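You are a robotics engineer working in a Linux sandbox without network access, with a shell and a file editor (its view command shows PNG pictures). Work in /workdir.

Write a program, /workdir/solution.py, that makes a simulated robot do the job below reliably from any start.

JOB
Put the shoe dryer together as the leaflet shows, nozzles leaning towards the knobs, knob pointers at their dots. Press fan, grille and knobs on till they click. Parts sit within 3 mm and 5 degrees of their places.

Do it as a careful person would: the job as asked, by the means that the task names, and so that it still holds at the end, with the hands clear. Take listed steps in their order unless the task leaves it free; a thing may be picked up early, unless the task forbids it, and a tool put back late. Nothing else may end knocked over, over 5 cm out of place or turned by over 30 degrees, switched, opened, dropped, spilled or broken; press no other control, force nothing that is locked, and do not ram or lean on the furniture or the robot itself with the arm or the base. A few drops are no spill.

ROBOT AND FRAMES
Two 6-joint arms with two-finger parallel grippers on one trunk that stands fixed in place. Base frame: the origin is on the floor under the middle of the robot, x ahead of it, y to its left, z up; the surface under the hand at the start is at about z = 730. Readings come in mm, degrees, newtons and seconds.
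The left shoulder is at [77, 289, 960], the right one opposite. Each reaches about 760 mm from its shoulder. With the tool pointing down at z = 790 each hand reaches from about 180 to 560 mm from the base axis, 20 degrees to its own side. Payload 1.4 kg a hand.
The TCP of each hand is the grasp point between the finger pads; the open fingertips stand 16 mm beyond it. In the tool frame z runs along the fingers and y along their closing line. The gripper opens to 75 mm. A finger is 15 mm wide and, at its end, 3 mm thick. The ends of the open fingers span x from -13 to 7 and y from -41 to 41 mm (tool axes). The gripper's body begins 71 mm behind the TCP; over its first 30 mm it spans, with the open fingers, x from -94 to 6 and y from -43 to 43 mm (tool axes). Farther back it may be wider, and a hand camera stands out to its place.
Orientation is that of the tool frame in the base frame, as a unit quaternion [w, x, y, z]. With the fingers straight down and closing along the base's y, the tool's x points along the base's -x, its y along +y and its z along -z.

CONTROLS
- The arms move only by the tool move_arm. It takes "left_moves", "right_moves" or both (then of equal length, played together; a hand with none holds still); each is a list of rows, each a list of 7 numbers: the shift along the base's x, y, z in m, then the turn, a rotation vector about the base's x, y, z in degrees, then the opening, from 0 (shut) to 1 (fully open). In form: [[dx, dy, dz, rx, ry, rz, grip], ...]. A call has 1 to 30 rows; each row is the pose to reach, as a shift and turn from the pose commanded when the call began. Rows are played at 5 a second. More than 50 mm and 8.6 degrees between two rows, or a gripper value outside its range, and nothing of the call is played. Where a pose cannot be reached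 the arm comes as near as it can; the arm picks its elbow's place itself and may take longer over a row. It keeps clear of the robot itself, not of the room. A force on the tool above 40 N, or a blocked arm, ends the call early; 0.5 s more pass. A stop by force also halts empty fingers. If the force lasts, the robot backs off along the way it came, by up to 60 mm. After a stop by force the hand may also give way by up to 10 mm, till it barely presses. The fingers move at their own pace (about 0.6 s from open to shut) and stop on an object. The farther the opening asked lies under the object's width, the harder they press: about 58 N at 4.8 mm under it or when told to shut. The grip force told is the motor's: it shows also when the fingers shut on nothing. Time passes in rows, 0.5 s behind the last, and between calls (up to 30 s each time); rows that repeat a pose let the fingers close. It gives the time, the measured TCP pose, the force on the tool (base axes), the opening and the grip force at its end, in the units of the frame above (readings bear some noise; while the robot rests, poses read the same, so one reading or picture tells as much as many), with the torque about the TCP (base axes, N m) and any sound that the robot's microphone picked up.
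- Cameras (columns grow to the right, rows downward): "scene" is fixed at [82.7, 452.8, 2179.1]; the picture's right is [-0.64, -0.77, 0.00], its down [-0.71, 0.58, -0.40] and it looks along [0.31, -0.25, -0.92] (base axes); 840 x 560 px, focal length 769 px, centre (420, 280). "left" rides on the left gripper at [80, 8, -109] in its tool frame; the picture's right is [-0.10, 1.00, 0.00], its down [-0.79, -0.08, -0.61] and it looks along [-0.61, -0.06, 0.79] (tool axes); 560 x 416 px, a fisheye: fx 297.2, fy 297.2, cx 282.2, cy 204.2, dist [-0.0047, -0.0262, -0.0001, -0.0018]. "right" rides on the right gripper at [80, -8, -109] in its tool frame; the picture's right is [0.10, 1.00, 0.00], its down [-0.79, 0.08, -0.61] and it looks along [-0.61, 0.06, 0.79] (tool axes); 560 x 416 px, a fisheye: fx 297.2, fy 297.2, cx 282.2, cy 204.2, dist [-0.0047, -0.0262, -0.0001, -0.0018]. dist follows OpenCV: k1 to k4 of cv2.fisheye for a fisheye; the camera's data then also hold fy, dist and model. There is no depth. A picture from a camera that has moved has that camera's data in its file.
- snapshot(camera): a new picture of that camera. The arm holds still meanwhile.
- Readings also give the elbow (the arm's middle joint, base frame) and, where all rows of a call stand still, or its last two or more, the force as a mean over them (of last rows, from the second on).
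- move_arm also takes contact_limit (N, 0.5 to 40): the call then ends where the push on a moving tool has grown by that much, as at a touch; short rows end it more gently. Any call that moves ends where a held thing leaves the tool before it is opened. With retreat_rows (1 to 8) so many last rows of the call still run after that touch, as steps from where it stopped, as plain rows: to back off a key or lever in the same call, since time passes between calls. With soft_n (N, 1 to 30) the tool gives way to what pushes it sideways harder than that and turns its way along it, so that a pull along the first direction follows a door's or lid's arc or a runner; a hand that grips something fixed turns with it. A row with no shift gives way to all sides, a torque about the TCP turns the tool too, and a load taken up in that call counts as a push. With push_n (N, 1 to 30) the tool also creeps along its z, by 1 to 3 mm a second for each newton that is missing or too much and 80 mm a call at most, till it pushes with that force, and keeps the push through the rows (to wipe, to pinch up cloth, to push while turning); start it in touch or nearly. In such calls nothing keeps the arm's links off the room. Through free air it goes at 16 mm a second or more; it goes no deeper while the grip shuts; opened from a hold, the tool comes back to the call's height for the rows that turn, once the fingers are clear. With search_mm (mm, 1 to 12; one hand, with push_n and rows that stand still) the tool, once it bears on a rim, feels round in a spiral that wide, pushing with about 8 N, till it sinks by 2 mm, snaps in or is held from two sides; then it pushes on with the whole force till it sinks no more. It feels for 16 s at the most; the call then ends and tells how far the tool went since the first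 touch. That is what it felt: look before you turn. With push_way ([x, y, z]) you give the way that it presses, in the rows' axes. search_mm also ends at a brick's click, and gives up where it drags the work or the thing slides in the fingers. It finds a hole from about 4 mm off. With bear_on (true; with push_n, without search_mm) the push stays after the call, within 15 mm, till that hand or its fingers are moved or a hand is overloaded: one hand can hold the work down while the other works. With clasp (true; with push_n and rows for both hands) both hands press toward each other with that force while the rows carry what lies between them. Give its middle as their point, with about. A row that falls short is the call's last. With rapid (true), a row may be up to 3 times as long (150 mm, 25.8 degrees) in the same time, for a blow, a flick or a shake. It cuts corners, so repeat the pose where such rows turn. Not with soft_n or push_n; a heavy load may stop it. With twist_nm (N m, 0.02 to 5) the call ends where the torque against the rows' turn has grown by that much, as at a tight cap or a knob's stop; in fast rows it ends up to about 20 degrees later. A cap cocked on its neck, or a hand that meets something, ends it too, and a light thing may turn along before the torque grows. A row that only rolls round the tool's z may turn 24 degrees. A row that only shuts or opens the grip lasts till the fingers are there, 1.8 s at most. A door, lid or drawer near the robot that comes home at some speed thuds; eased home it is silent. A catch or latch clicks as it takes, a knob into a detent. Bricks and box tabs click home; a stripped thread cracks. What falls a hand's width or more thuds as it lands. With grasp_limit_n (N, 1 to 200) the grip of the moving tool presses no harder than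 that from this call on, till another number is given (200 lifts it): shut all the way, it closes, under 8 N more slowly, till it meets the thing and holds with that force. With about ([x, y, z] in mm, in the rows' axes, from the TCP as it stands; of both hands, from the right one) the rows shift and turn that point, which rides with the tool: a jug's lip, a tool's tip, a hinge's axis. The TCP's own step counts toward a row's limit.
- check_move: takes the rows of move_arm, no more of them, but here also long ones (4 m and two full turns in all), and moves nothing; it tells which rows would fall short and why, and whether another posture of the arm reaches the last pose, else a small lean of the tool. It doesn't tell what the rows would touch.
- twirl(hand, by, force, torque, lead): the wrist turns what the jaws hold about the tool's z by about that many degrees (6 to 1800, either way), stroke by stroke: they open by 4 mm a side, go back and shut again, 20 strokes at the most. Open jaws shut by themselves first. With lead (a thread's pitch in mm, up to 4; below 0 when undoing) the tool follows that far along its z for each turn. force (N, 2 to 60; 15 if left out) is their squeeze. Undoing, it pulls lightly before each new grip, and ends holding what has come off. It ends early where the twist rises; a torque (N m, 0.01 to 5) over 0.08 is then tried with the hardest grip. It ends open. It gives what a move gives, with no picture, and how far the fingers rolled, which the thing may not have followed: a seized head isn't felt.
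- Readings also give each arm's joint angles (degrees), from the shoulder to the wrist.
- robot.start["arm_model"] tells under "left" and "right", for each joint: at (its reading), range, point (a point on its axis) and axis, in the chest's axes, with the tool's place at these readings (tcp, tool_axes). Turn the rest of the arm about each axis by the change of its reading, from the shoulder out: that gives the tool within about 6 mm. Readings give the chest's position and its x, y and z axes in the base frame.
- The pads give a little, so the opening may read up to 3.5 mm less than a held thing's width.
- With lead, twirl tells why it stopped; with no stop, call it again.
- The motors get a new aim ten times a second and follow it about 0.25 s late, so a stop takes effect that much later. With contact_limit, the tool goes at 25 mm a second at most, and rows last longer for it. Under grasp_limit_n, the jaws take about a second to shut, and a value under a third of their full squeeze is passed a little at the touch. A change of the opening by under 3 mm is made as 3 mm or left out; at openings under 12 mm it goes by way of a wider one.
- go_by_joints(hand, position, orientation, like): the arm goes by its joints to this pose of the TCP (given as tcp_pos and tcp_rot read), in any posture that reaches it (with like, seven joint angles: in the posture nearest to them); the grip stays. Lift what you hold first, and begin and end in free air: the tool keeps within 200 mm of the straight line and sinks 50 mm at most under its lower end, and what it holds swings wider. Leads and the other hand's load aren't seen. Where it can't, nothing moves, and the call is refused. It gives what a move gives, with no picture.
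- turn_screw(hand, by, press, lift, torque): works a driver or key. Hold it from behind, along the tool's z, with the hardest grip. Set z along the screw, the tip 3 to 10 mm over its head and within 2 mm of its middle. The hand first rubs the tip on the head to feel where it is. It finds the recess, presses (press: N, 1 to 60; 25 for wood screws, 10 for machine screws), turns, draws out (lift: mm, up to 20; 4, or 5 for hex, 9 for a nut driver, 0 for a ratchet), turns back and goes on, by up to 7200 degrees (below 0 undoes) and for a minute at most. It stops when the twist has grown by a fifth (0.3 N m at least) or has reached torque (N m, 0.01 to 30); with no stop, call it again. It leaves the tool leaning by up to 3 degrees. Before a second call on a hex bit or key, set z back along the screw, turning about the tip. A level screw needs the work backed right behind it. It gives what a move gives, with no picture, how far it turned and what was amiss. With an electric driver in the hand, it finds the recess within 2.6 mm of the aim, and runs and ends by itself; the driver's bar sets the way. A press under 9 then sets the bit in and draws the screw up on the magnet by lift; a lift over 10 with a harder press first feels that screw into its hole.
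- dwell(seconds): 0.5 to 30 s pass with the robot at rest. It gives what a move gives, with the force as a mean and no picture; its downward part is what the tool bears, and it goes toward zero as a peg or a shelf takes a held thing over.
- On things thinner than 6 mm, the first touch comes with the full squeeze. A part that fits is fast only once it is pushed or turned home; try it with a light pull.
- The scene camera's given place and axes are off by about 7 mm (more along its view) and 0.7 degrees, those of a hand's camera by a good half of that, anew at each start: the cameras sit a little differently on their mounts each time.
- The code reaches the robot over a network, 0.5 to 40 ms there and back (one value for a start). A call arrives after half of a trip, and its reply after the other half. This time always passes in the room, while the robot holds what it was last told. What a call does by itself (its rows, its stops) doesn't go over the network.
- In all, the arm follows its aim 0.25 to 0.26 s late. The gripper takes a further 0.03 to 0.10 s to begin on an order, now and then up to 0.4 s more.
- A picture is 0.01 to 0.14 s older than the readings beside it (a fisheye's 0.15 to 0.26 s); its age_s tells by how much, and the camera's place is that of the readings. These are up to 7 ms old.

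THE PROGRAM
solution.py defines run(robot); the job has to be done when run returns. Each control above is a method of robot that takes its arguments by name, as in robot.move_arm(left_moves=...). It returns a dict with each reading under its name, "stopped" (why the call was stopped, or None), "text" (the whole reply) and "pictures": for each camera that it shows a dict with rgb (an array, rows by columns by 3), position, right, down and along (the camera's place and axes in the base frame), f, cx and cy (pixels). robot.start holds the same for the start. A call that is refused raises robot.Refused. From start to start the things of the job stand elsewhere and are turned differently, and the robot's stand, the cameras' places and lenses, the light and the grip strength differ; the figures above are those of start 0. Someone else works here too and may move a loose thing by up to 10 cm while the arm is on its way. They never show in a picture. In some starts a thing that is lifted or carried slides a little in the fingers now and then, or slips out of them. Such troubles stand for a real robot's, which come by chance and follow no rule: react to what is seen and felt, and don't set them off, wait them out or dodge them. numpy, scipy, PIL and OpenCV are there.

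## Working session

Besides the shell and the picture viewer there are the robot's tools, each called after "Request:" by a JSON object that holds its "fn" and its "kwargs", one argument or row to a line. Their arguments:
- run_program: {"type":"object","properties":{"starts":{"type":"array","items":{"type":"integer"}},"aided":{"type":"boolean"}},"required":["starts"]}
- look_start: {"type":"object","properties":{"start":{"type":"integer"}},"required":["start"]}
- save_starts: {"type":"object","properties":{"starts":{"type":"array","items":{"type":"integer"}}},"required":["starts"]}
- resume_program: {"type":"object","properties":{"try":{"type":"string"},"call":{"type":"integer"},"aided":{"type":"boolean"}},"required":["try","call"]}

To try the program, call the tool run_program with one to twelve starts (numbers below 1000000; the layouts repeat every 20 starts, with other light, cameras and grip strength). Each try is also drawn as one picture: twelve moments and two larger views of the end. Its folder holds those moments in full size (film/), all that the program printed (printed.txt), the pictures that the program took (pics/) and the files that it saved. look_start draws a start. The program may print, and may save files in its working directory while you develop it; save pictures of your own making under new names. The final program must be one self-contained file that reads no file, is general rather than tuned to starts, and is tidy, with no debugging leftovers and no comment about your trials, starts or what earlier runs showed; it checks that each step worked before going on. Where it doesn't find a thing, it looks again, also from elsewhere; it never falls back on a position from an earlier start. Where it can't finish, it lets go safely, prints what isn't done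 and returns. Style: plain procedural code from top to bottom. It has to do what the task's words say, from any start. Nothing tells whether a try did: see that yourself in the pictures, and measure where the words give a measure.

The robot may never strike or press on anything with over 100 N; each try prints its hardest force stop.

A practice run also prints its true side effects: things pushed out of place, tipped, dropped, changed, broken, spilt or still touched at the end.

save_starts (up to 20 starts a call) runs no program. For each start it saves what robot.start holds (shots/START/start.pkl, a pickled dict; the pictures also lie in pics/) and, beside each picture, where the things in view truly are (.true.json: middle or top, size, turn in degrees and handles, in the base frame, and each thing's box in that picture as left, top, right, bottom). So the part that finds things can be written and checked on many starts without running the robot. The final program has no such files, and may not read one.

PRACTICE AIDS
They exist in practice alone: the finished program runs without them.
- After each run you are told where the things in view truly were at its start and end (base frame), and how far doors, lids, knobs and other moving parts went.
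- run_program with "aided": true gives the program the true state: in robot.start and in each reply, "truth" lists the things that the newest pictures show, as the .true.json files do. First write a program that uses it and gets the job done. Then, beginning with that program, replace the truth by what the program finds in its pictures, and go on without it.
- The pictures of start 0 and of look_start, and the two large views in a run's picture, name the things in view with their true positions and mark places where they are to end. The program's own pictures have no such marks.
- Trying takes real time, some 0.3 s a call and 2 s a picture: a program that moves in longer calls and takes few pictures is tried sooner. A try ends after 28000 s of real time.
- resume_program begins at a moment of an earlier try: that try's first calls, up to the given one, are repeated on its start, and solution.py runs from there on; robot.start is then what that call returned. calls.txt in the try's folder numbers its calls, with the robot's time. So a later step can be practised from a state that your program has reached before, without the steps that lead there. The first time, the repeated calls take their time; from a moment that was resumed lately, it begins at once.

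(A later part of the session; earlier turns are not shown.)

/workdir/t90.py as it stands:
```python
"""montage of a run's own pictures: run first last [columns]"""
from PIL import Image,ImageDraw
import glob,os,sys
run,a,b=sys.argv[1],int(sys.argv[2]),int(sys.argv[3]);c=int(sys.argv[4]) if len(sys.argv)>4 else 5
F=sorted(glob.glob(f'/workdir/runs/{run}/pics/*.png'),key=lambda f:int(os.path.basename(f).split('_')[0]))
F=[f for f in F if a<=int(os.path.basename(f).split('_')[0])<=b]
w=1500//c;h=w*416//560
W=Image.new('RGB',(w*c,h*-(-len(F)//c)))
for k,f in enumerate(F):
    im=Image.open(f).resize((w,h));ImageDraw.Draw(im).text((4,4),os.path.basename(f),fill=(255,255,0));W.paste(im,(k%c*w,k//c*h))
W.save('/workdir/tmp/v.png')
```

View /workdir/runs/041_start136/film.png

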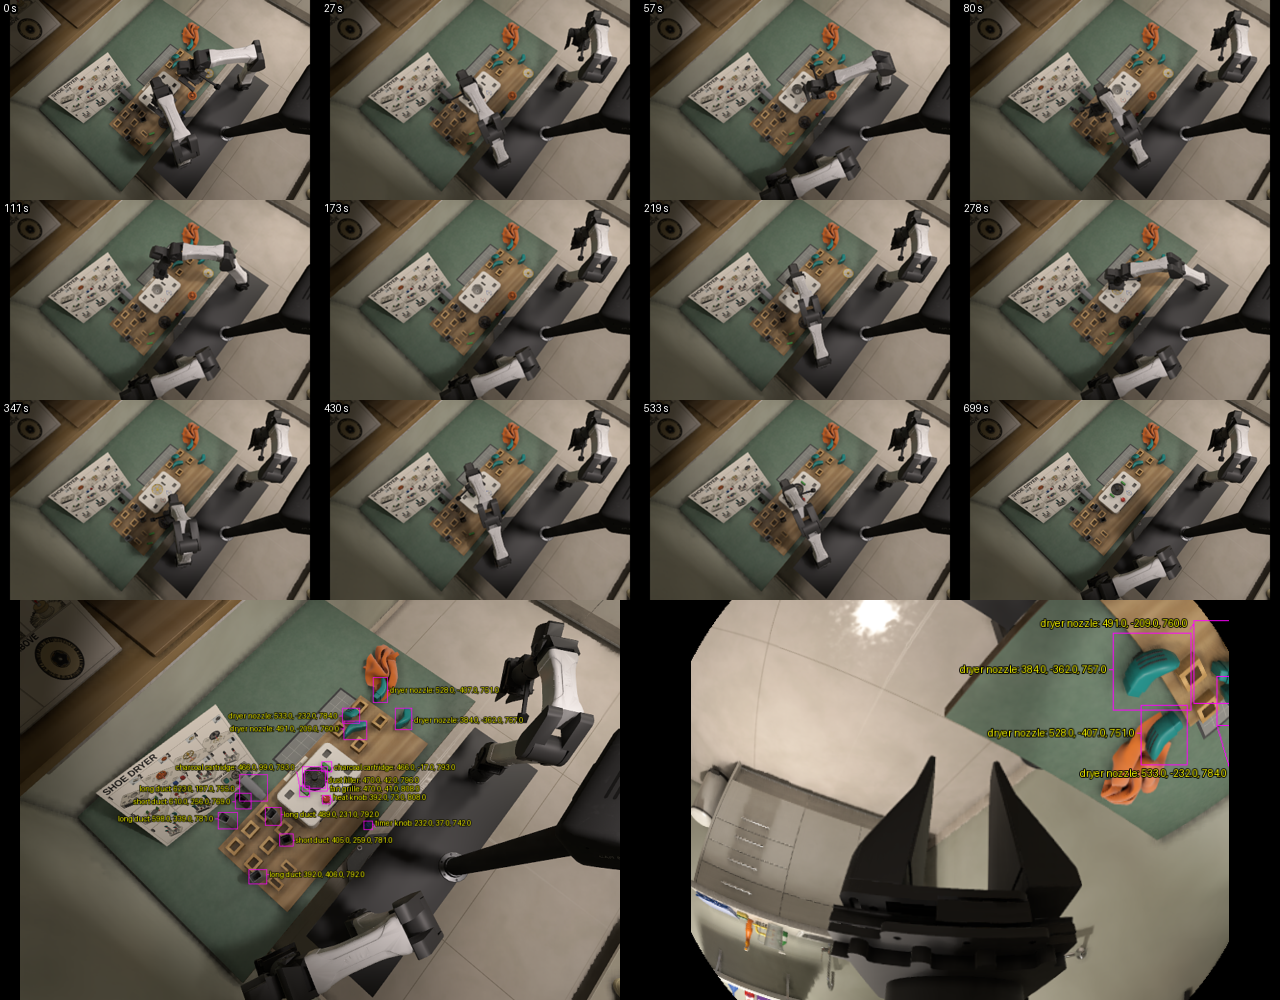

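```bash
cd /workdir; python3 t90.py 041_start136 340 390 4; tail -48 runs/041_start136/calls.txt | tr '\n' ';'; sed -n 1199,1362p solution.py
```

```text
293 515.1 s move_arm;294 515.1 s snapshot;295 516.9 s move_arm;296 518.5 s move_arm;297 520.0 s move_arm;298 521.6 s move_arm;299 522.7 s move_arm;300 523.8 s move_arm;301 523.9 s snapshot;302 525.3 s move_arm;303 526.4 s move_arm;304 527.6 s move_arm;305 528.7 s move_arm;306 530.8 s move_arm;307 532.2 s move_arm;308 533.3 s move_arm;309 534.5 s move_arm;310 536.2 s move_arm;311 536.2 s snapshot;312 540.1 s move_arm;313 540.2 s snapshot;314 544.2 s move_arm;315 550.8 s move_arm;316 551.5 s move_arm;317 551.6 s snapshot;318 583.5 s move_arm;319 583.5 s snapshot;320 590.1 s move_arm;321 591.1 s move_arm;322 594.9 s move_arm;323 594.9 s snapshot;324 600.7 s move_arm;325 600.7 s snapshot;326 632.7 s move_arm;327 632.7 s snapshot;328 638.6 s move_arm;329 643.5 s move_arm;330 643.5 s snapshot;331 647.2 s move_arm;332 647.2 s snapshot;333 679.2 s move_arm;334 679.2 s snapshot;335 683.2 s move_arm;336 683.3 s snapshot;337 688.9 s move_arm;338 693.9 s move_arm;339 693.9 s snapshot;340 699.2 s move_arm;def best_of(findings):
    return max(findings, key=lambda finding: finding['quality'])


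def pointer_slant(view, pose):
    """The small angle from the pose's x axis to the pointer that lies along it, by a line through the pointer's middle."""
    along, across, angle = np.arange(2, 9.6, 0.25), np.arange(-2.6, 2.65, 0.1), 0
    strip = np.stack(np.broadcast_arrays(along[:, None], across, KNOB_OUTLINE[1][1]), -1)
    for _ in range(3):
        white = sample(view['rgb'].min(2), project(view, carry(pose, strip)))
        white -= np.linspace(white[:, :3].mean(1), white[:, -3:].mean(1), len(across)).T
        bar = np.maximum(white - white.max(1, keepdims=True) / 4, 1e-9)
        middles = bar @ across / bar.sum(1)
        slope = np.median(middles[16:] - middles[:-16]) / (along[16] - along[0])
        turn = np.degrees(np.arctan(slope))
        pose, angle = pose @ shift(y=np.median(middles - slope * along)) @ rot(Z, turn), angle + turn
    return angle


def pointer_turn(views, kind, pose):
    """By how much the white pointer on a knob is turned from the pose's x axis, and how clearly it shows (0: not at all)."""
    angles, along, across = np.arange(-180, 180, 1.0), np.arange(2.0, 9.5), np.arange(-3.5, 3.6, 0.25)
    strip = np.stack(np.broadcast_arrays(along[:, None], across, KNOB_OUTLINE[1][1]), -1).reshape(-1, 3)
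    points = carry(pose @ rot(Z, angles), strip).reshape(len(angles), len(along), len(across), 3)
    total, weighed, clearness = np.zeros(len(angles)), [], 0
    for view in views:
        eye = carry(inv(pose), view['pose'][:3, 3]) - strip[0]
        if unit(eye)[Z] < 0.3:
            continue
        pixels = project(view, points)
        white = uniform_filter1d(np.log(sample(view['rgb'].min(2), pixels) + 8), 7, axis=2)
        own = sample(np.float32(view['hues'] == SHAPES[kind]['hue']) + np.float32(view['hues'] == UNSURE) / 2, pixels)
        flanked = np.maximum((own[..., :-18] * own[..., 18:]).mean(1, keepdims=True) ** 0.25, 0.7)
        bar = (white[..., 9:-9] - (white[..., :-18] + white[..., 18:]) / 2) * flanked
        shows = np.minimum(bar, 1.3 * np.median(bar, 1, keepdims=True)).mean(1).max(1)
        if shows.max() > np.clip(4 * np.percentile(shows, 75), 0.05, 0.15):
            weighed.append((unit(eye)[Z] / norm(eye) ** 3, view))
            total, clearness = total + weighed[-1][0] * shows, max(clearness, shows.max())
    if not weighed:
        return 0, 0
    best = angles[total.argmax()]
    peak = np.maximum(total - 0.75 * total.max(), 0) * (np.abs((angles - best + 180) % 360 - 180) < 30)
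    turn = np.degrees(np.angle(peak @ np.exp(1j * np.radians(angles))))
    slant = pointer_slant(max(weighed, key=lambda pair: pair[0])[1], pose @ rot(Z, turn))
    return turn + 0.85 * slant * (abs(slant) < 8), clearness


def vents_are_low(views, pose):
    """Whether a cartridge's dark vents lie towards the bottom of this pose; standing, it is taken to be upright."""
    if abs(pose[Z, Z]) > 0.8:
        return pose[Z, Z] > 0
    x, z = np.meshgrid([-15.5, -8, 0, 8, 15.5], np.r_[6:20, 25:39])
    lead = 0
    for view in views:
        eye = carry(inv(pose), view['pose'][:3, 3])
        points = carry(pose, np.stack([x, 0 * x + np.copysign(6, eye[Y]), z], -1))
        if np.mean(hues_at(view, points.reshape(-1, 3), [BASE]) == GREEN) > 0.7:
            darkness = np.log(sample(view['rgb'][..., 1], project(view, points)) + 8) @ [3, -2, -2, -2, 3]
            lead += (darkness[:14].mean() - darkness[14:].mean()) * abs(eye[Y]) / norm(eye) ** 2
    return lead >= 0


def read_marks(views, part, trust=1.0):
    """Turn a part's pose to agree with its pointer or its vents."""
    if part['kind'] == 'cartridge' and not vents_are_low(views, part['pose']):
        part['pose'] = part['pose'] @ shift(z=44) @ rot(Y, 180)
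    turn, clearness = pointer_turn(views, part['kind'], part['pose']) if part['kind'].endswith('knob') else (0, 0)
    if clearness > (part['pointer seen'] / 2 if abs(turn) > 30 else 0):
        part['pose'] = part['pose'] @ rot(Z, trust * turn if abs(turn) < 6 and part['pointer seen'] else turn)
        part['pointer seen'] = max(clearness, part['pointer seen'] if abs(turn) <= 30 else 0)
    return part


def settled(kind, pose):
    """The pose laid level on its nearest side and put down on the table or the board."""
    middle = pose @ shift(*SHAPES[kind]['middle'])
    axis = middle[:3, np.abs(middle[Z, :3]).argmax()]
    axis = axis * np.sign(axis[Z])
    middle = nudge(middle, np.concatenate([[0, 0, 0], unit(np.cross(axis, UP)) * angle_between(axis, UP)]))
    pose = middle @ shift(*-SHAPES[kind]['middle'])
    points = carry(pose, SHAPES[kind]['edges'][:, :3])
    return shift(z=-min(distance_to(body, points + 100 * UP).min() - 100 for body in GROUND)) @ pose


def best_reading(views, guesses, screens, random):
    """The best finding near the guesses (kind, pose); while it is doubtful, its neighbours are tried too."""
    findings = [judge(views, kind, pose @ flip, screens) for kind, pose in guesses for flip in look_alikes(kind)]
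    for turn in range(24):
        best = best_of(findings)
        if not 0.1 + 0.012 * turn < best['quality'] < 1 - 0.008 * turn:
            break
        kind = random.choice([best['kind']] + [kind for kind, _ in guesses if kind.endswith('duct')])
        middle = best['pose'] @ shift(*SHAPES[best['kind']]['middle'])
        middle = nudge(middle, random.normal(0, [2, 2, 2, 6, 6, 6]))
        if kind.endswith('duct'):
            middle = middle @ shift(z=random.choice([-12, 0, 12])) @ rot(Z, random.normal(0, 25))
        flips = look_alikes(kind)
        pose = middle @ shift(*-SHAPES[kind]['middle']) @ flips[turn % len(flips)]
        findings.append(judge(views, kind, settled(kind, pose) if turn // 4 % 2 == 0 else pose, screens))
    best = best_of(findings)
    return read_marks(views, judge(views, best['kind'], best['pose'], screens, (3, 2, 1.5)))


def search_field(field, corner, kind, seed, random):
    """The pose near the seed at which a part of this kind best fills a grid of support values."""
    shape = SHAPES[kind]
    points = np.vstack([shape['inside'], shape['outside'][::2]]) - shape['middle']
    weights = np.repeat([1, -0.7], [len(shape['inside']), len(points) - len(shape['inside'])]) / len(shape['inside'])

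    def score(poses):
        cells = np.clip(((carry(poses, points) - corner) / CELL + 0.5).astype(int), 0, np.array(field.shape) - 1)
        return field[cells[..., X], cells[..., Y], cells[..., Z]] @ weights

    guesses = []
    for _ in range(3):
        poses = shift(*(seed + random.normal(0, 6, (1500, 3))).T)
        poses[:, :3, :3] = Rotation.random(len(poses), random_state=random).as_matrix()
        poses[:100, :3, :3] = rot(Z, random.uniform(0, 360, 100))[:, :3, :3]
        guesses.append(climb(score, poses, np.outer([8, 6, 5, 4, 3, 2, 1.5, 1], [1, 1, 1, 2, 2, 2]), random, 200))
    pose, merit = max(guesses, key=lambda guess: guess[1])
    return pose @ shift(*-shape['middle']), merit


def find_parts(views, wanted, region, known, random):
    """Findings, best first, of the wanted kinds {kind: count} in a box region, beside the known solids."""
    corner = region[0]
    grid = np.stack(np.meshgrid(*(np.arange(low, high, CELL) for low, high in region.T), indexing='ij'), -1)
    floor = count_votes(views, grid[:, :, 0].reshape(-1, 3), [BASE]).reshape(-1, *grid.shape[:2])
    table = cv2.erode((floor[GROUND_HUE] > floor[GREY] + floor[WHITE]).astype(np.uint8), None)
    fill_hull(table, np.argwhere(table | (distance_to(GROUND[1], grid[:, :, 0]) < 0))[:, ::-1].copy())
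    free = np.repeat(cv2.dilate(table, None, iterations=5)[..., None] > 0, grid.shape[2], 2)

    def clear_out(solids, margin):
        for body in solids:
            extent = (carry(body[0], body[1] * np.array(list(np.ndindex(2, 2, 2))) * 2 - body[1]) - corner) / CELL
            block = tuple(slice(max(int(a) - 2, 0), max(int(b) + 4, 0)) for a, b in zip(extent.min(0), extent.max(0)))
            free[block] &= distance_to(body, grid[block]) > margin

    free &= np.pad(np.ones(np.array(free.shape) - 2, bool), 1)
    clear_out([GROUND[1], BASE] + known, 0)
    large = [BASE] + [body for body in known if norm(body[1]) > 150]
    votes = np.hstack([count_votes(views, points, large) for points in np.array_split(grid[free], 40)])
    counted, findings, screens = free.copy(), [], FIXTURES + known
    for hue in dict.fromkeys(SHAPES[kind]['hue'] for kind in wanted):
        kinds = [kind for kind in wanted if SHAPES[kind]['hue'] == hue]
        field = np.full(free.shape, -1, np.float32)
        field[counted] = support(votes, hue)
        seeds = sum(weight * gaussian_filter(np.maximum(field, 0), width, mode='constant', truncate=2.5)
                    for weight, width in ((1.25, 1.6), (-1.25, 7)))
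        for _ in range(2 * sum(wanted[kind] for kind in kinds) + 10):
            seed = grid[np.unravel_index(np.argmax(seeds * free), seeds.shape)]
            sure = [finding['kind'] for finding in findings if finding['quality'] > BEYOND_DOUBT]
            if np.max(seeds * free) < 0.2 or all(sure.count(kind) >= wanted[kind] for kind in kinds):
                break
            near = showing(views, seed)[:9]
            guesses = [(kind, search_field(np.where(free, field, -0.5), corner, kind, seed, random)[0]) for kind in kinds]
            best = best_reading(near, guesses, screens, random)
            if best['quality'] > SURE_ENOUGH:
                findings.append(best)
                screens = screens + moved(best['pose'], SHAPES[best['kind']]['solids'])
                clear_out(moved(best['pose'], SHAPES[best['kind']]['solids']), 2)
                for body in moved(best['pose'], SHAPES[best['kind']]['solids']):
                    near = np.nonzero(seeds > 0.15)
                    seeds[near] *= distance_to(body, grid[near]) > 12
```

View /workdir/tmp/v.png

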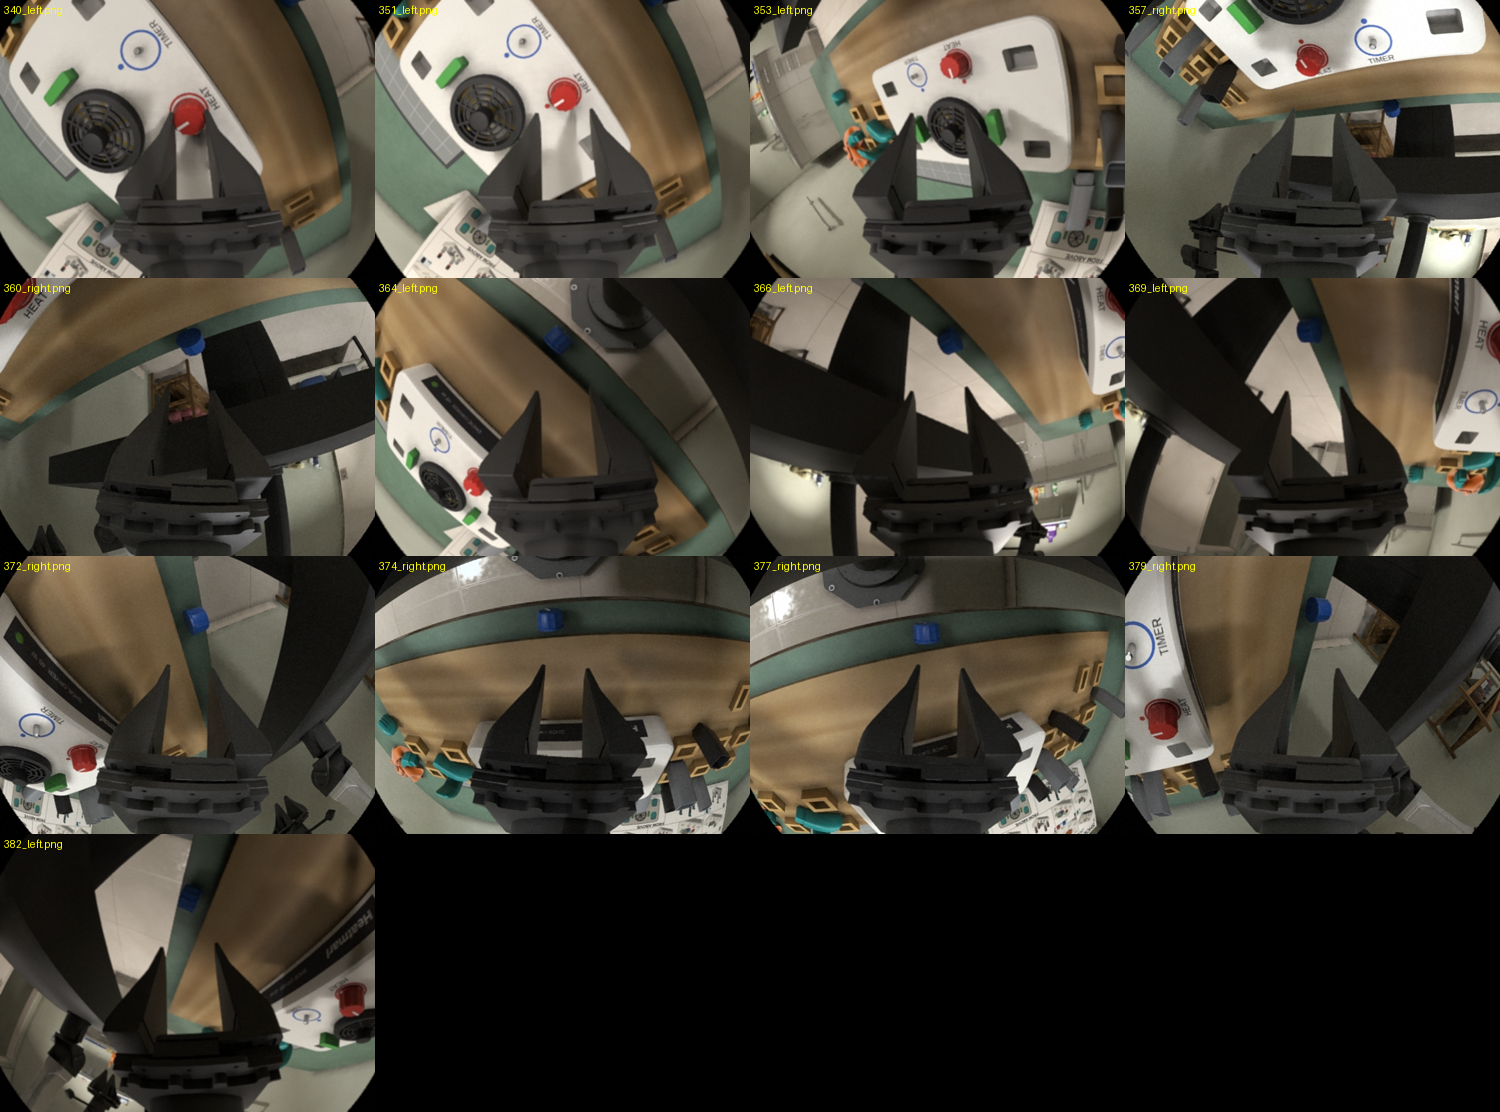

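```bash
cd /workdir; sed -n 1362,1822p solution.py
```

```text
                    seeds[near] *= distance_to(body, grid[near]) > 12
            near = np.nonzero(seeds > 0.15)
            seeds[near] *= norm(grid[near] - seed, axis=1) > 30
    return sorted(findings, key=lambda finding: -finding['quality'])


# ---------------------------------------------------------------- ways to hold the parts

BACK_OFF, LIFT = 36, 32
TIP, TIP_HALF = 16, 5.8
PAD = shift(z=8)
HAND_CAMERA = (80, 0, -109)
ALL_ROUND = range(-180, 180, 5)
DRAGGING_FORCE = 4


def grasps_at(seat, yaws, pitches, depths):
    """Tool poses about a seat on the part: the fingertips go so deep past it; pitch lowers the camera's side."""
    return [seat @ rot(Z, yaw) @ rot(Y, -pitch) @ DOWN @ shift(z=depth - TIP)
            for yaw in yaws for pitch in pitches for depth in depths]


def post_grasps(floor, top):
    """Grasps all round a post, with the fingertips just above the floor that it stands on."""
    poses = []
    for pitch in range(-45, 56, 5):
        tips = floor + 1 + TIP_HALF * abs(np.sin(np.radians(pitch)))
        depth = (top - tips) / 2 / np.cos(np.radians(pitch))
        poses += grasps_at(shift(z=(top + tips) / 2), range(0, 360, 15), [pitch], [depth])
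    return poses


def stem_grasps(seats, depths=(-3, 9), yaws=range(0, 360, 90), pitches=ALL_ROUND):
    return [pose for seat in seats for pose in grasps_at(seat, yaws, pitches, depths)]


def finger_contact(points, grasp):
    """The openings to meet the points and to pass them, how wide the pads bear, and how far back they are clear."""
    x, y, z = carry(inv(grasp), points).T
    front, back, inner = (np.interp(-z, -FINGER_Z, sizes) for sizes in (FINGER_FRONT, FINGER_BACK, FINGER_INNER))
    outside = np.max([z - TIP, x - front, back - x], 0)
    halves, centres, spans = [], [], []
    for side in (1, -1):
        reach = np.where(outside < 0, side * y - inner, -99)
        patch = np.column_stack([x, z])[reach > reach.max() - 0.6]
        halves.append(reach.max())
        centres.append(patch.mean(0))
        spans.append(np.sqrt(patch.var(0).sum()))
    sound = min(halves) > 4 and np.ptp(halves) < 2 and norm(centres[0] - centres[1]) < 6 and centres[0][1] > -8
    between = outside < 0.5
    return sum(halves), 2 * np.abs(y[between]).max(initial=0) + 13, min(spans) * sound, TIP + 16 - z[between].min(initial=0)


def hidden_share(points, grasp, width):
    """How much of a held part lies in line with the gripper, seen from the hand's camera."""
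    front, back, inner, outer = (np.interp([-11, -2, 8, 20, 35, 55], -FINGER_Z, sizes)
                                 for sizes in (FINGER_FRONT, FINGER_BACK, FINGER_INNER, FINGER_OUTER))
    levels = (16, 6, -3, -13, -27, -44, -68)
    fingers = [solid((front[k] + back[k]) / 2, side * (width + inner[k] + outer[k]) / 2, (front[k] - back[k]) / 2,
                     (outer[k] - inner[k]) / 2, levels[k + 1], levels[k]) for k in range(6) for side in (1, -1)]
    eye, plate = np.array(HAND_CAMERA), solid(-43, 0, 51, 50, -84, -53)
    return hidden(eye, eye + 2 * (carry(inv(grasp), points) - eye), fingers + [plate], 2).mean()


def nozzle_costs(table):
    """What makes a nozzle hard to fit: a slanted hand, one that hides it, and pads on its bend, where it rocks."""
    shares = np.array([hidden_share(SHAPES['nozzle']['inside'], *hold) for hold in zip(table['poses'], table['width'])])
    rocking = (np.abs(table['poses'][:, Y, Y]) < 0.5) * np.interp(table['width'], [20, 26], [1, 2])
    return table['slant'] ** 2 + 5 * np.maximum(shares - 0.3, 0) + rocking


def grasp_table(kind, poses, symmetry):
    """Arrays of the sound grasps; those alike but for a turn that leaves the part the same are of one family."""
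    shape, poses = SHAPES[kind], np.array(poses)
    turns = rot(Z, np.arange(0, 360, symmetry))[:, None] @ poses
    plain = turns[np.argmax(turns[..., :2, Y] @ [0.97, 0.11] + 0.01 * turns[..., :2, X] @ [0.9, 0.1], 0), np.arange(len(poses))]
    _, first, family = np.unique(np.round(plain.reshape(-1, 16), 2) + 0.0, axis=0, return_index=True, return_inverse=True)
    width, gape, span, back = np.array([finger_contact(shape['skin'], pose) for pose in poses[first]])[family].T
    keep = (span > 1.5) & (gape < 62) & (sphere_clearance(poses, HAND_SPHERES, shape['solids']) > 4)
    sight = unit(carry(poses, [HAND_CAMERA])[:, 0] - shape['middle'])
    end_on = kind.endswith('duct') * np.maximum(1 - norm(sight[:, :2], axis=1) / 0.42, 0)
    table = {'poses': poses, 'width': width, 'gape': np.ceil(gape / 3) * 3, 'family': family,
             'back': np.maximum(back, BACK_OFF), 'slant': angle_between(poses[:, :3, Z], -UP) / 90,
             'cost': np.log(6.5 / np.clip(span, 1, 6.5)) + back / 150 + 1.5 * end_on}
    table = {name: column[keep] for name, column in table.items()}
    return dict(table, awkward=table['slant'] ** 2 + (nozzle_costs(table) if kind == 'nozzle' else 0))


def all_grasps():
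    seats = {kind: [shift(z=z) for z in (8, *np.linspace(31, length - 10, count))]
             for kind, length, count in (('long duct', 103, 5), ('short duct', 78, 4))}
    stem, head = [shift(z=8), shift(z=29)], [shift(x, 0, z) @ rot(Y, -lean) for x, z, lean, *_ in NOZZLE_SECTIONS[2:5]]
    nozzle = (stem_grasps(head) + stem_grasps(stem, yaws=(0, 180))
              + stem_grasps(stem, yaws=(90, 270), pitches=range(55, 306, 5)))
    knob = grasps_at(shift(z=10), range(0, 360, 15), range(-140, 141, 10), (3.5, 6.5))
    poses = {'fan wheel': (post_grasps(14, 25), 15), 'dust filter': (post_grasps(3.2, 13.7), 15),
             'grille': (post_grasps(12.5, 27), 15), 'heat knob': (knob, 360), 'timer knob': (knob, 360),
             'cartridge': (stem_grasps([shift(z=z) for z in (14, 27, 37)], (0, 3.5, 8)), 180),
             'long duct': (stem_grasps(seats['long duct']), 180), 'short duct': (stem_grasps(seats['short duct']), 180),
             'nozzle': (nozzle, 360)}
    return {kind: grasp_table(kind, *entry) for kind, entry in poses.items()}


GRASPS = all_grasps()
SKEWS = [(np.hypot(1.5 * tilt, twist), PAD @ rot(X, tilt) @ rot(Z, twist) @ inv(PAD))
         for tilt in (0, -10, 10, -20, 20) for twist in (0, -14, 14, -28, 28)]


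def is_risky(kind, skew):
    """Whether a part may spring out of fingers that close on it so far askew."""
    return skew > (32 if kind.endswith('duct') else 21)


def gape_for(table, skew):
    return np.minimum(table['gape'] + 3 * (skew // 7), FULL_OPENING)


def lift_from(pose):
    """How far a part is to be raised from this pose to come free."""
    return max(LIFT, 16 - pose[Z, 3]) if distance_to(BASE, pose[:3, 3]) < 0 else LIFT


def grasp_costs(arm, kind, pose, solids, skew=SKEWS[0], among=True):
    """For each grasp of a part at this pose: how tight it is for the arm, from 0 up; infinite if it can't be made."""
    table, own = GRASPS[kind], moved(pose, SHAPES[kind]['solids'])
    tools, gapes = pose @ table['poses'] @ skew[1], gape_for(table, skew[0])
    stations = np.stack([tools, shift(z=lift_from(pose)) @ tools]
                        + [tools @ shift(z=-share * table['back']) for share in (1, 0.3, 0.65)])
    use = np.flatnonzero((tools[:, Z, Z] < 0.3) & among)
    room = joint_room(arm, stations[:3, use]).min(0)
    use, ease = use[room > 2], (np.minimum(room[room > 2], 20) / 20) ** 0.5
    for station in stations[:3]:
        hand = arm_clearance(arm, joints_for(arm, station[use]), HAND_SPHERES, solids, 20)
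        use, ease = use[hand > 2], np.minimum(ease, (np.abs(hand) / 20) ** 0.6)[hand > 2]
    solids = around(solids, pose[:3, 3])
    for gape in np.unique(gapes[use]):
        fingers, alike = gripper_spheres(gape)[:-len(HAND_SPHERES)], gapes[use] == gape
        for station in stations:
            tips = sphere_clearance(station[use[alike]], fingers, solids + (own if skew[0] else []), 6)
            ease[alike] = np.minimum(ease[alike], (np.maximum(tips - 0.3, 0) / 5.7) ** 0.35)
            alike &= ease > 0
    costs = np.full(len(tools), np.inf)
    costs[use[ease > 0]] = skew[0] / 25 + 2 * is_risky(kind, skew[0]) - np.log(ease[ease > 0])
    return costs


def rough_costs(arm, kind, pose, among):
    """A quick lower bound of grasp_costs, from the arm's reach alone."""
    costs = np.full(len(among), np.inf)
    room = joint_room(arm, pose @ GRASPS[kind]['poses'][among])
    costs[among] = np.where(room > 2, -0.5 * np.log(np.clip(room, 2, 20) / 20), np.inf)
    return costs


# ---------------------------------------------------------------- the places

def place(pose, depth=0, clicks=False, cost=0.0, rest=None, neck=0):
    """Where a part is put, how far it goes in there, and how long a narrow way leads to that.

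    rest is where it lies once it is let go.
    """
    return {'pose': pose, 'depth': depth, 'clicks': clicks, 'cost': cost, 'neck': neck, 'rest': pose if rest is None else rest}


def leaflet_steps():
    """The leaflet's steps in their order: a kind of part and its places."""
    rear, front = SOCKETS[:2], SOCKETS[2:]
    return [('fan wheel', [place(shift(WELL_X, 0, -38.5), 13.5, True, neck=15)]),
            ('dust filter', [place(shift(WELL_X, 0, -10), 10)]),
            ('grille', [place(shift(WELL_X, 0, -5.8), 5.8, True)]),
            ('cartridge', [place(shift(*at, -28), 28) for at in SLOTS]),
            ('heat knob', [place(shift(*SHAFTS['heat knob'], 0.5), 9.5, True)]),
            ('timer knob', [place(shift(*SHAFTS['timer knob'], 0.5), 9.5, True)]),
            ('long duct', [place(shift(*at, -SPIGOT), SPIGOT) for at in SOCKETS]),
            ('short duct', [place(shift(*at, 103 - 2 * SPIGOT), SPIGOT) for at in rear]),
            ('nozzle', [place(shift(*at, 181 - 3 * SPIGOT), SPIGOT) for at in rear]
             + [place(shift(*at, 103 - 2 * SPIGOT), SPIGOT) for at in front])]


def resting_ways(kind):
    """How a part may be set down: its turn as it is let go, its turn at rest, the cost, and how far it might get away."""
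    upright, flat, on_edge = np.eye(4), rot(X, 90), rot(Y, 90)
    if kind.endswith('duct'):
        return [(upright, upright, 0.3, 110), (flat, flat, 0.1, 0), (on_edge, on_edge, 0, 0)]
    if kind.endswith('knob'):
        turns = [rot(Z, yaw) for yaw in range(0, 360, 90)]
        return ([(upright, upright, 0, 0)] + [(rot(Y, 35) @ turn, turn, 0.4, 0) for turn in turns]
                + [(on_edge @ turn, on_edge @ turn, 0.8, 110) for turn in turns])
    if kind == 'nozzle':
        on_face, on_back = rot(Y, -69), rot(Y, 123)
        return ([(on_face, on_face, 0.2, 0), (on_back, on_back, 1.9, 0)]
                + [(rot(X, side * tilt), rot(X, side * 90), cost, stray) for side in (1, -1)
                   for tilt, cost, stray in ((90, 0.7, 0), (58, 1.3, 90), (35, 1.9, 100))])
    return [(upright, upright, 0.2, 0)] + [(flat, flat, 0, 0)] * (kind == 'cartridge')


def set_down(kind, turn):
    """The pose of a part so turned, with its middle over the origin and its lowest point on the board."""
    points = carry(turn, SHAPES[kind]['skin'])
    return shift(*-(points.min(0) + points.max(0))[:2] / 2, BOARD - points[:, Z].min()) @ turn


def spare_places(kind, solids, random):
    """Places on the board and in its holders where a part can be put down to take a new grip."""
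    x, y = np.mgrid[-165:100:15, -360:361:15].reshape(2, -1)
    spots = np.column_stack([x, y, 0 * x + BOARD + 10])
    room = np.min([distance_to(body, spots) for body in solids if not any(body is ground for ground in GROUND)], 0)
    room, chosen, places = np.minimum(room, 75) + random.random(len(room)), [], []
    while len(chosen) < 10 and room.max() > 28:
        chosen.append(spots[room.argmax()])
        room[norm(spots - chosen[-1], axis=1) < 70] = 0
    yaws = [0] if kind in ('fan wheel', 'dust filter', 'grille') else range(0, 360, 30)
    for put, rest, cost, stray in resting_ways(kind):
        put, rest, points = set_down(kind, put), set_down(kind, rest), SHAPES[kind]['skin']
        foot = points[carry(put, points)[:, Z] < BOARD + 0.5].mean(0)
        put = shift(*(carry(rest, foot) - carry(put, foot))[:2]) @ put
        places += [place(at @ put, cost=cost, rest=at @ rest) for x, y, _ in chosen
                   for at in shift(max(x, TABLE_FRONT + stray), y) @ rot(Z, np.array(yaws) + random.uniform(0, 30))]
    if kind.endswith('duct') or kind == 'nozzle':
        places += [place(shift(*at, HOLDER_TOP - SPIGOT) @ rot(Z, yaw), SPIGOT, cost=0.2) for at in HOLDERS for yaw in (0, 180)]
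    return places


# ---------------------------------------------------------------- planning the moves

def has_room(kind, spot, solids):
    """Whether a part can be lowered into a spare place without meeting anything."""
    poses = shift(z=np.array([spot['depth'] + 6.0, 40, 60])) @ spot['pose']
    poses = np.concatenate([poses, [shift(z=spot['depth'] + 6) @ spot['rest']]])
    return sphere_clearance(poses, SHAPES[kind]['spheres'], solids).min() > 4


def likeness(pose, poses):
    """From 0 to 1: how much each of the tool poses is like the one."""
    away = gap(pose, poses)
    return np.exp(-(norm(away[:, :3], axis=1) / 25) ** 2 - (norm(away[:, 3:], axis=1) / 20) ** 2)


def taking_costs(world, part, skews, solids):
    """For each arm and grasp: the cost of taking the part where it is, and the skew that gives it."""
    table = GRASPS[part['kind']]
    costs = np.full((len(world['arms']), len(skews), len(table['poses'])), np.inf)
    for k, arm in enumerate(world['arms']):
        if arm['held'] is part:
            away = gap(inv(arm['in hand']) @ PAD, table['poses'] @ PAD)
            away = norm(away[:, :3], axis=1) / 4 + norm(away[:, 3:], axis=1) / 4
            costs[k, 0] = np.where(away < away.min() + 1.5, away - away.min(), np.inf)
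        elif not any(other['held'] is part for other in world['arms']):
            costs[k] = [grasp_costs(arm, part['kind'], part['pose'], solids[k], skew) for skew in skews]
        for tool in part.get('missed by ' + arm['name'], []):
            costs[k] += 2.5 * likeness(tool, part['pose'] @ table['poses'])
    return costs.min(1), costs.argmin(1)


def finishing_costs(world, kind, goal, solids):
    """For each arm and grasp: the cost of fitting the part with it; more if it failed before or hides a pointer."""
    table = GRASPS[kind]
    costs = np.array([grasp_costs(arm, kind, goal['pose'], solids[k]) for k, arm in enumerate(world['arms'])])
    for k, arm in enumerate(world['arms']):
        if kind.endswith('knob'):
            eyes = (table['poses'] @ arm['mount'])[:, :3, 3] - [0, 0, KNOB_OUTLINE[1][1]]
            costs[k] += 8 * np.maximum(0.6 - unit(eyes)[:, Z], 0)
        for grasp in goal.get('missed by ' + arm['name'], []):
            costs[k] += 0.4 + 1.5 * np.exp(-(norm(gap(grasp, table['poses'])[:, 3:], axis=1) / 35) ** 2)
    return costs + table['awkward'] + goal['clicks'] * np.maximum(4.5 * table['slant'] - 1.3, 0) ** 2


def family_least(table, costs):
    """For each grasp, the least of the costs (last axis) within its family."""
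    least = np.full((table['family'].max() + 1,) + costs.shape[:-1], np.inf)
    np.minimum.at(least, table['family'], np.moveaxis(costs, -1, 0))
    return np.moveaxis(least[table['family']], 0, -1)


def cheapest_chain(table, taking, putting, finishing, barred):
    """The cheapest chain of moves from station 0 to the goal, as its cost and (arm, grasp, station, grasp) of each.

    taking and putting hold costs by station, arm and grasp; the goal counts as station 0 of putting.
    barred lists the stations that the first move may not lead to.
    """
    onward, layers = np.full(len(taking), np.inf), []
    putting = np.concatenate([finishing[None], putting[1:]])
    for moves_before in (3, 2, 1, 0):
        onward[0] = 0
        onward[[] if moves_before else barred] = np.inf
        ends = putting + onward[:, None, None]
        totals = taking + 1 + table['cost'] + family_least(table, ends.min(0))
        layers.append((ends, totals))
        onward = totals.min((1, 2))
    station, chain = 0, []
    for ends, totals in layers[::-1]:
        arm, grasp = np.unravel_index(totals[station].argmin(), totals.shape[1:])
        kin = np.where(table['family'] == table['family'][grasp], ends[:, arm], np.inf)
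        station, partner = np.unravel_index(kin.argmin(), kin.shape)
        chain.append((arm, grasp, station, partner))
        if station == 0:
            break
    return onward[0], chain


def plan_moves(world, part, goal, thorough, aside=False, later=(), without=()):
    """The cost of getting a part to its goal, and the first move; thorough also tries skewed grasps and new grips.

    aside: the first move is to a spare place; for a part that is held already, to one on the open board.
    later: solids that will be in the way after the first move.
    """
    kind, arms, table = part['kind'], world['arms'], dict(GRASPS[part['kind']])
    for grasp in part.get('bad grasps', []):
        table['cost'] = table['cost'] + 1.5 * likeness(grasp, table['poses'])
    solids = [obstacles(world, arm, [part, *without]) for arm in arms]
    spots = [goal] + (spare_places(kind, solids[0] + list(later), world['random']) if thorough else [])
    skews = SKEWS if thorough else SKEWS[:1]
    taking, putting = np.full((2, len(spots), len(arms), len(table['poses'])), np.inf, np.float32)
    taking[0], skew_of = taking_costs(world, part, skews, solids)
    if np.isinf(taking[0]).all():
        return np.inf, None
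    finishing, clear = finishing_costs(world, kind, goal, solids), {}
    for n, spot in list(enumerate(spots))[1:]:
        spot['cost'] += 0.4 * part.get('detours', 0) + (table['awkward'] if spot['depth'] else 0)
        for costs, pose in ((putting, spot['pose']), (taking, spot['rest'])):
            key = np.round(pose[Z], 1).tobytes()
            if key not in clear:
                clear[key] = sphere_clearance(shift(*-pose[:2, 3]) @ pose @ table['poses'], gripper_spheres(45), GROUND) > 0
            same = costs is taking and spot['rest'] is spot['pose']
            costs[n] = putting[n] if same else [rough_costs(arm, kind, pose, clear[key]) for arm in arms]
        putting[n] += spot['cost']
    checked, held = {0}, any(arm['held'] is part for arm in arms)
    barred = [n for n, spot in enumerate(spots) if aside and (n == 0 or held and spot['depth'])]
    while True:
        cost, chain = cheapest_chain(table, taking, putting, finishing, barred)
        unchecked = {station for _, _, station, _ in chain} - checked
        if not np.isfinite(cost) or len(checked) > 120:
            return np.inf, None
        if not unchecked:
            break
        for n in unchecked:
            checked.add(n)
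            for k, arm in enumerate(arms):
                for costs, pose, more in ((putting, spots[n]['pose'], []), (taking, spots[n]['rest'], list(later))):
                    among = np.isfinite(costs[n, k]) & has_room(kind, spots[n], solids[k] + list(later))
                    costs[n, k] = grasp_costs(arm, kind, pose, solids[k] + more, among=among)
            putting[n] += spots[n]['cost']
    k, grasp, station, partner = chain[0]
    turn = table['poses'][partner] @ inv(table['poses'][grasp])
    skew, skewing = skews[skew_of[k, grasp]]
    return cost, {'part': part, 'arm': arms[k], 'goal': goal, 'last': station == 0, 'cost': cost, 'skewing': skewing, 'skew': skew,
                  'grasp': table['poses'][grasp], 'last grasp': table['poses'][partner], 'width': table['width'][grasp],
                  'gape': gape_for(table, skew)[grasp], 'back': table['back'][grasp], 'room': table['gape'][grasp],
                  'to': dict(spots[station], pose=spots[station]['pose'] @ turn, rest=spots[station]['rest'] @ turn)}


def cost_to_take(world, part, pose, skews, more_solids=(), without=()):
    solids = [obstacles(world, arm, [part, *without]) + list(more_solids) for arm in world['arms']]
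    return np.min(taking_costs(world, dict(part, pose=pose), skews, solids)[0] + GRASPS[part['kind']]['cost'])


def tools_over(world, tips):
    """Tool poses within reach, turned at random, whose shut fingers end right above one of these points."""
    random, found = world['random'], []
    while len(found) < 15 and sum(map(len, found)) < 1000:
        first, lean, last = random.uniform(0, [360, 62, 360], (10000, 3)).T
        turns = rot(Z, first) @ rot(Y, 180 - lean) @ rot(Z, last)
        heights = np.abs(turns[:, Z, :2]) @ [TIP_HALF, FINGER_OUTER[0]]
        tools = shift(*random.choice(tips, len(turns)).T) @ shift(z=heights) @ turns @ shift(z=-TIP)
        found.append(tools[np.max([joint_room(arm, tools) for arm in world['arms']], 0) > 3])
    return np.concatenate(found)[:1500]


def stays_free(part, changes, solids):
    """For each of these successive changes of its pose: whether a part gets so far, at most brushing the solids."""
    room = sphere_clearance(shift(z=3) @ changes @ part['pose'], SHAPES[part['kind']]['spheres'], solids)
    return np.minimum.accumulate(room) > min(room[0], 0) - 3


def free_drags(world, part, solids):
    """Ways to draw a part over the ground with a fingertip on its top."""
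    points = carry(part['pose'], SHAPES[part['kind']]['skin'])
    top = points[points[:, Z] > points[:, Z].max() - 3]
    _, sizes, axes = np.linalg.svd(top - top.mean(0), full_matrices=False)
    tips = top.mean(0) + np.outer(np.linspace(-1, 1, 21), axes[0] * sizes[0] / np.sqrt(len(top)))
    tips[:, Z] = top[:, Z].max()
    on_board = distance_to(GROUND[1], middle_of(part) * [1, 1, 0] + UP * BOARD) <= 0
    limits, tools, drags = np.add(BOARD_HALF, -10 if on_board else (130, 60)), tools_over(world, tips), []
    for way in rot(Z, np.arange(0, 360, 10))[:, :3, X]:
        free = stays_free(part, shift(*np.outer(np.arange(0, 321, 5), way).T), solids)
        drags += [{'tools': tools, 'step': length * way, 'change': shift(*length * way), 'press': DRAGGING_FORCE}
                  for length in (20, 40, 70, 105, 150, 220, 320)
                  if free[length // 5] and np.all(np.abs((middle_of(part) + length * way)[:2] - BOARD_MIDDLE) < limits)]
    return drags


def free_swings(world, part, solids):
    """Ways to swing a long, lying part about one of its ends, with a fingertip against the side of the other."""
    points, own = carry(part['pose'], SHAPES[part['kind']]['skin']), moved(part['pose'], SHAPES[part['kind']]['solids'])
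    long_way = np.linalg.svd((points - points.mean(0)) * [1, 1, 0], full_matrices=False)[2][0]
    if np.ptp(points @ long_way) < 1.8 * np.ptp(points[:, Z]):
        return []
    swings = []
    for along, sense in [(end * long_way, sense) for end in (1, -1) for sense in (1, -1)]:
        shares, way = (points @ along - np.min(points @ along)) / np.ptp(points @ along), sense * np.cross(UP, along)
        pivot, pushed = points[shares < 0.2].mean(0), points[(shares > 0.7) & (shares < 0.85)]
        touch = pushed.mean(0) - np.ptp(pushed @ way) / 2 * way
        touch[Z] = min(points[:, Z].min() + 17, points[:, Z].max() - 9)
        tools = tools_over(world, [touch - 14 * way])
        for height in (0, 15, LIFT):
            tools = tools[sphere_clearance(shift(z=height) @ tools, gripper_spheres(0), own, 6) > 4]
        changes = shift(*pivot) @ rot(Z, sense * np.arange(0, 61, 5)) @ shift(*-pivot)
        swings += [{'tools': tools, 'step': carry(change, touch) - touch + 8 * way, 'change': change, 'press': 0}
                   for change in changes[4::2][stays_free(part, changes, solids)[4::2]]]
    return swings


def sliding_tool(world, part, tools, step):
    """The arm, and the one of the tool poses, that make this step most easily; None if no arm can."""
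    ways = []
    for arm in world['arms']:
        usable, ease, solids = tools, 1 - 0.5 * norm(tools[:, :2, Z], axis=1), obstacles(world, arm, [part])
        for offset in (*np.outer(np.linspace(0, 1, 7), step), LIFT * UP, step + LIFT * UP):
            room = joint_room(arm, shift(*offset) @ usable)
            usable, ease = usable[room > 3], np.minimum(ease, room / 20)[room > 3]
            room = arm_clearance(arm, joints_for(arm, shift(*offset) @ usable), gripper_spheres(0), solids)
            usable, ease = usable[room > 3], np.minimum(ease, room / 12)[room > 3]
        ways += [(ease.max(), arm, usable[ease.argmax()])] if len(usable) else []
    return max(ways, key=lambda way: way[0])[1:] if ways else None


def plan_slide(world, part, goal, to_beat=np.inf):
    """How to draw or swing a part with a fingertip towards where it can be fitted at less than this cost; or None."""
    solids = obstacles(world, world['arms'][0], [part])
    slides = free_drags(world, part, solids) + free_swings(world, part, solids)
    for skews in (SKEWS[:1], [skew for skew in SKEWS if skew[0] < 22])[:1 + np.isinf(to_beat)]:
        costs = [cost_to_take(world, part, slide['change'] @ part['pose'], skews) + norm(slide['step']) / 150 for slide in slides]
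        for slide in [slides[k] for k in np.argsort(costs)[:min(np.isfinite(costs).sum(), 12)]]:
            for share in (1, 0.6, 0.35, 0.2) if slide['press'] else (1,):
                step = share * slide['step']
                way = sliding_tool(world, part, slide['tools'], step) if norm(step) > 19 else None
                if way is not None:
                    break
            after = dict(part, pose=slide['change'] @ part['pose'])
            if way is not None and plan_moves(world, after, goal, True, without=[part])[0] < to_beat:
                change = slide['change'] if share == 1 else shift(*step)
                return dict(slide, part=part, arm=way[0], tool=way[1], step=step, change=change)
    return None


def safer(world, move):
    """The move or, if its grasp is a risky one, a slide that spares it."""
    if move is None or not is_risky(move['part']['kind'], move['skew']) or move['part'].get('slides', 0) > 1:
        return move
    return plan_slide(world, move['part'], move['goal'], move['cost'] - 2) or move


# ---------------------------------------------------------------- keeping track of the parts

HOLDING = np.array([0.7, 0.5, 0.7, 0.5, 0.8, 0.5])
SLIPPING = np.array([4.0, 0.5, 5.0, 0.5, 7.0, 0.5])
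TWISTING = np.array([0, 0, 0, 2.5, 0, 2.5])
ROCKING = np.array([1, 0.5, 1, 5, 2, 5])
ACROSS_SIGHT = 1.8
```

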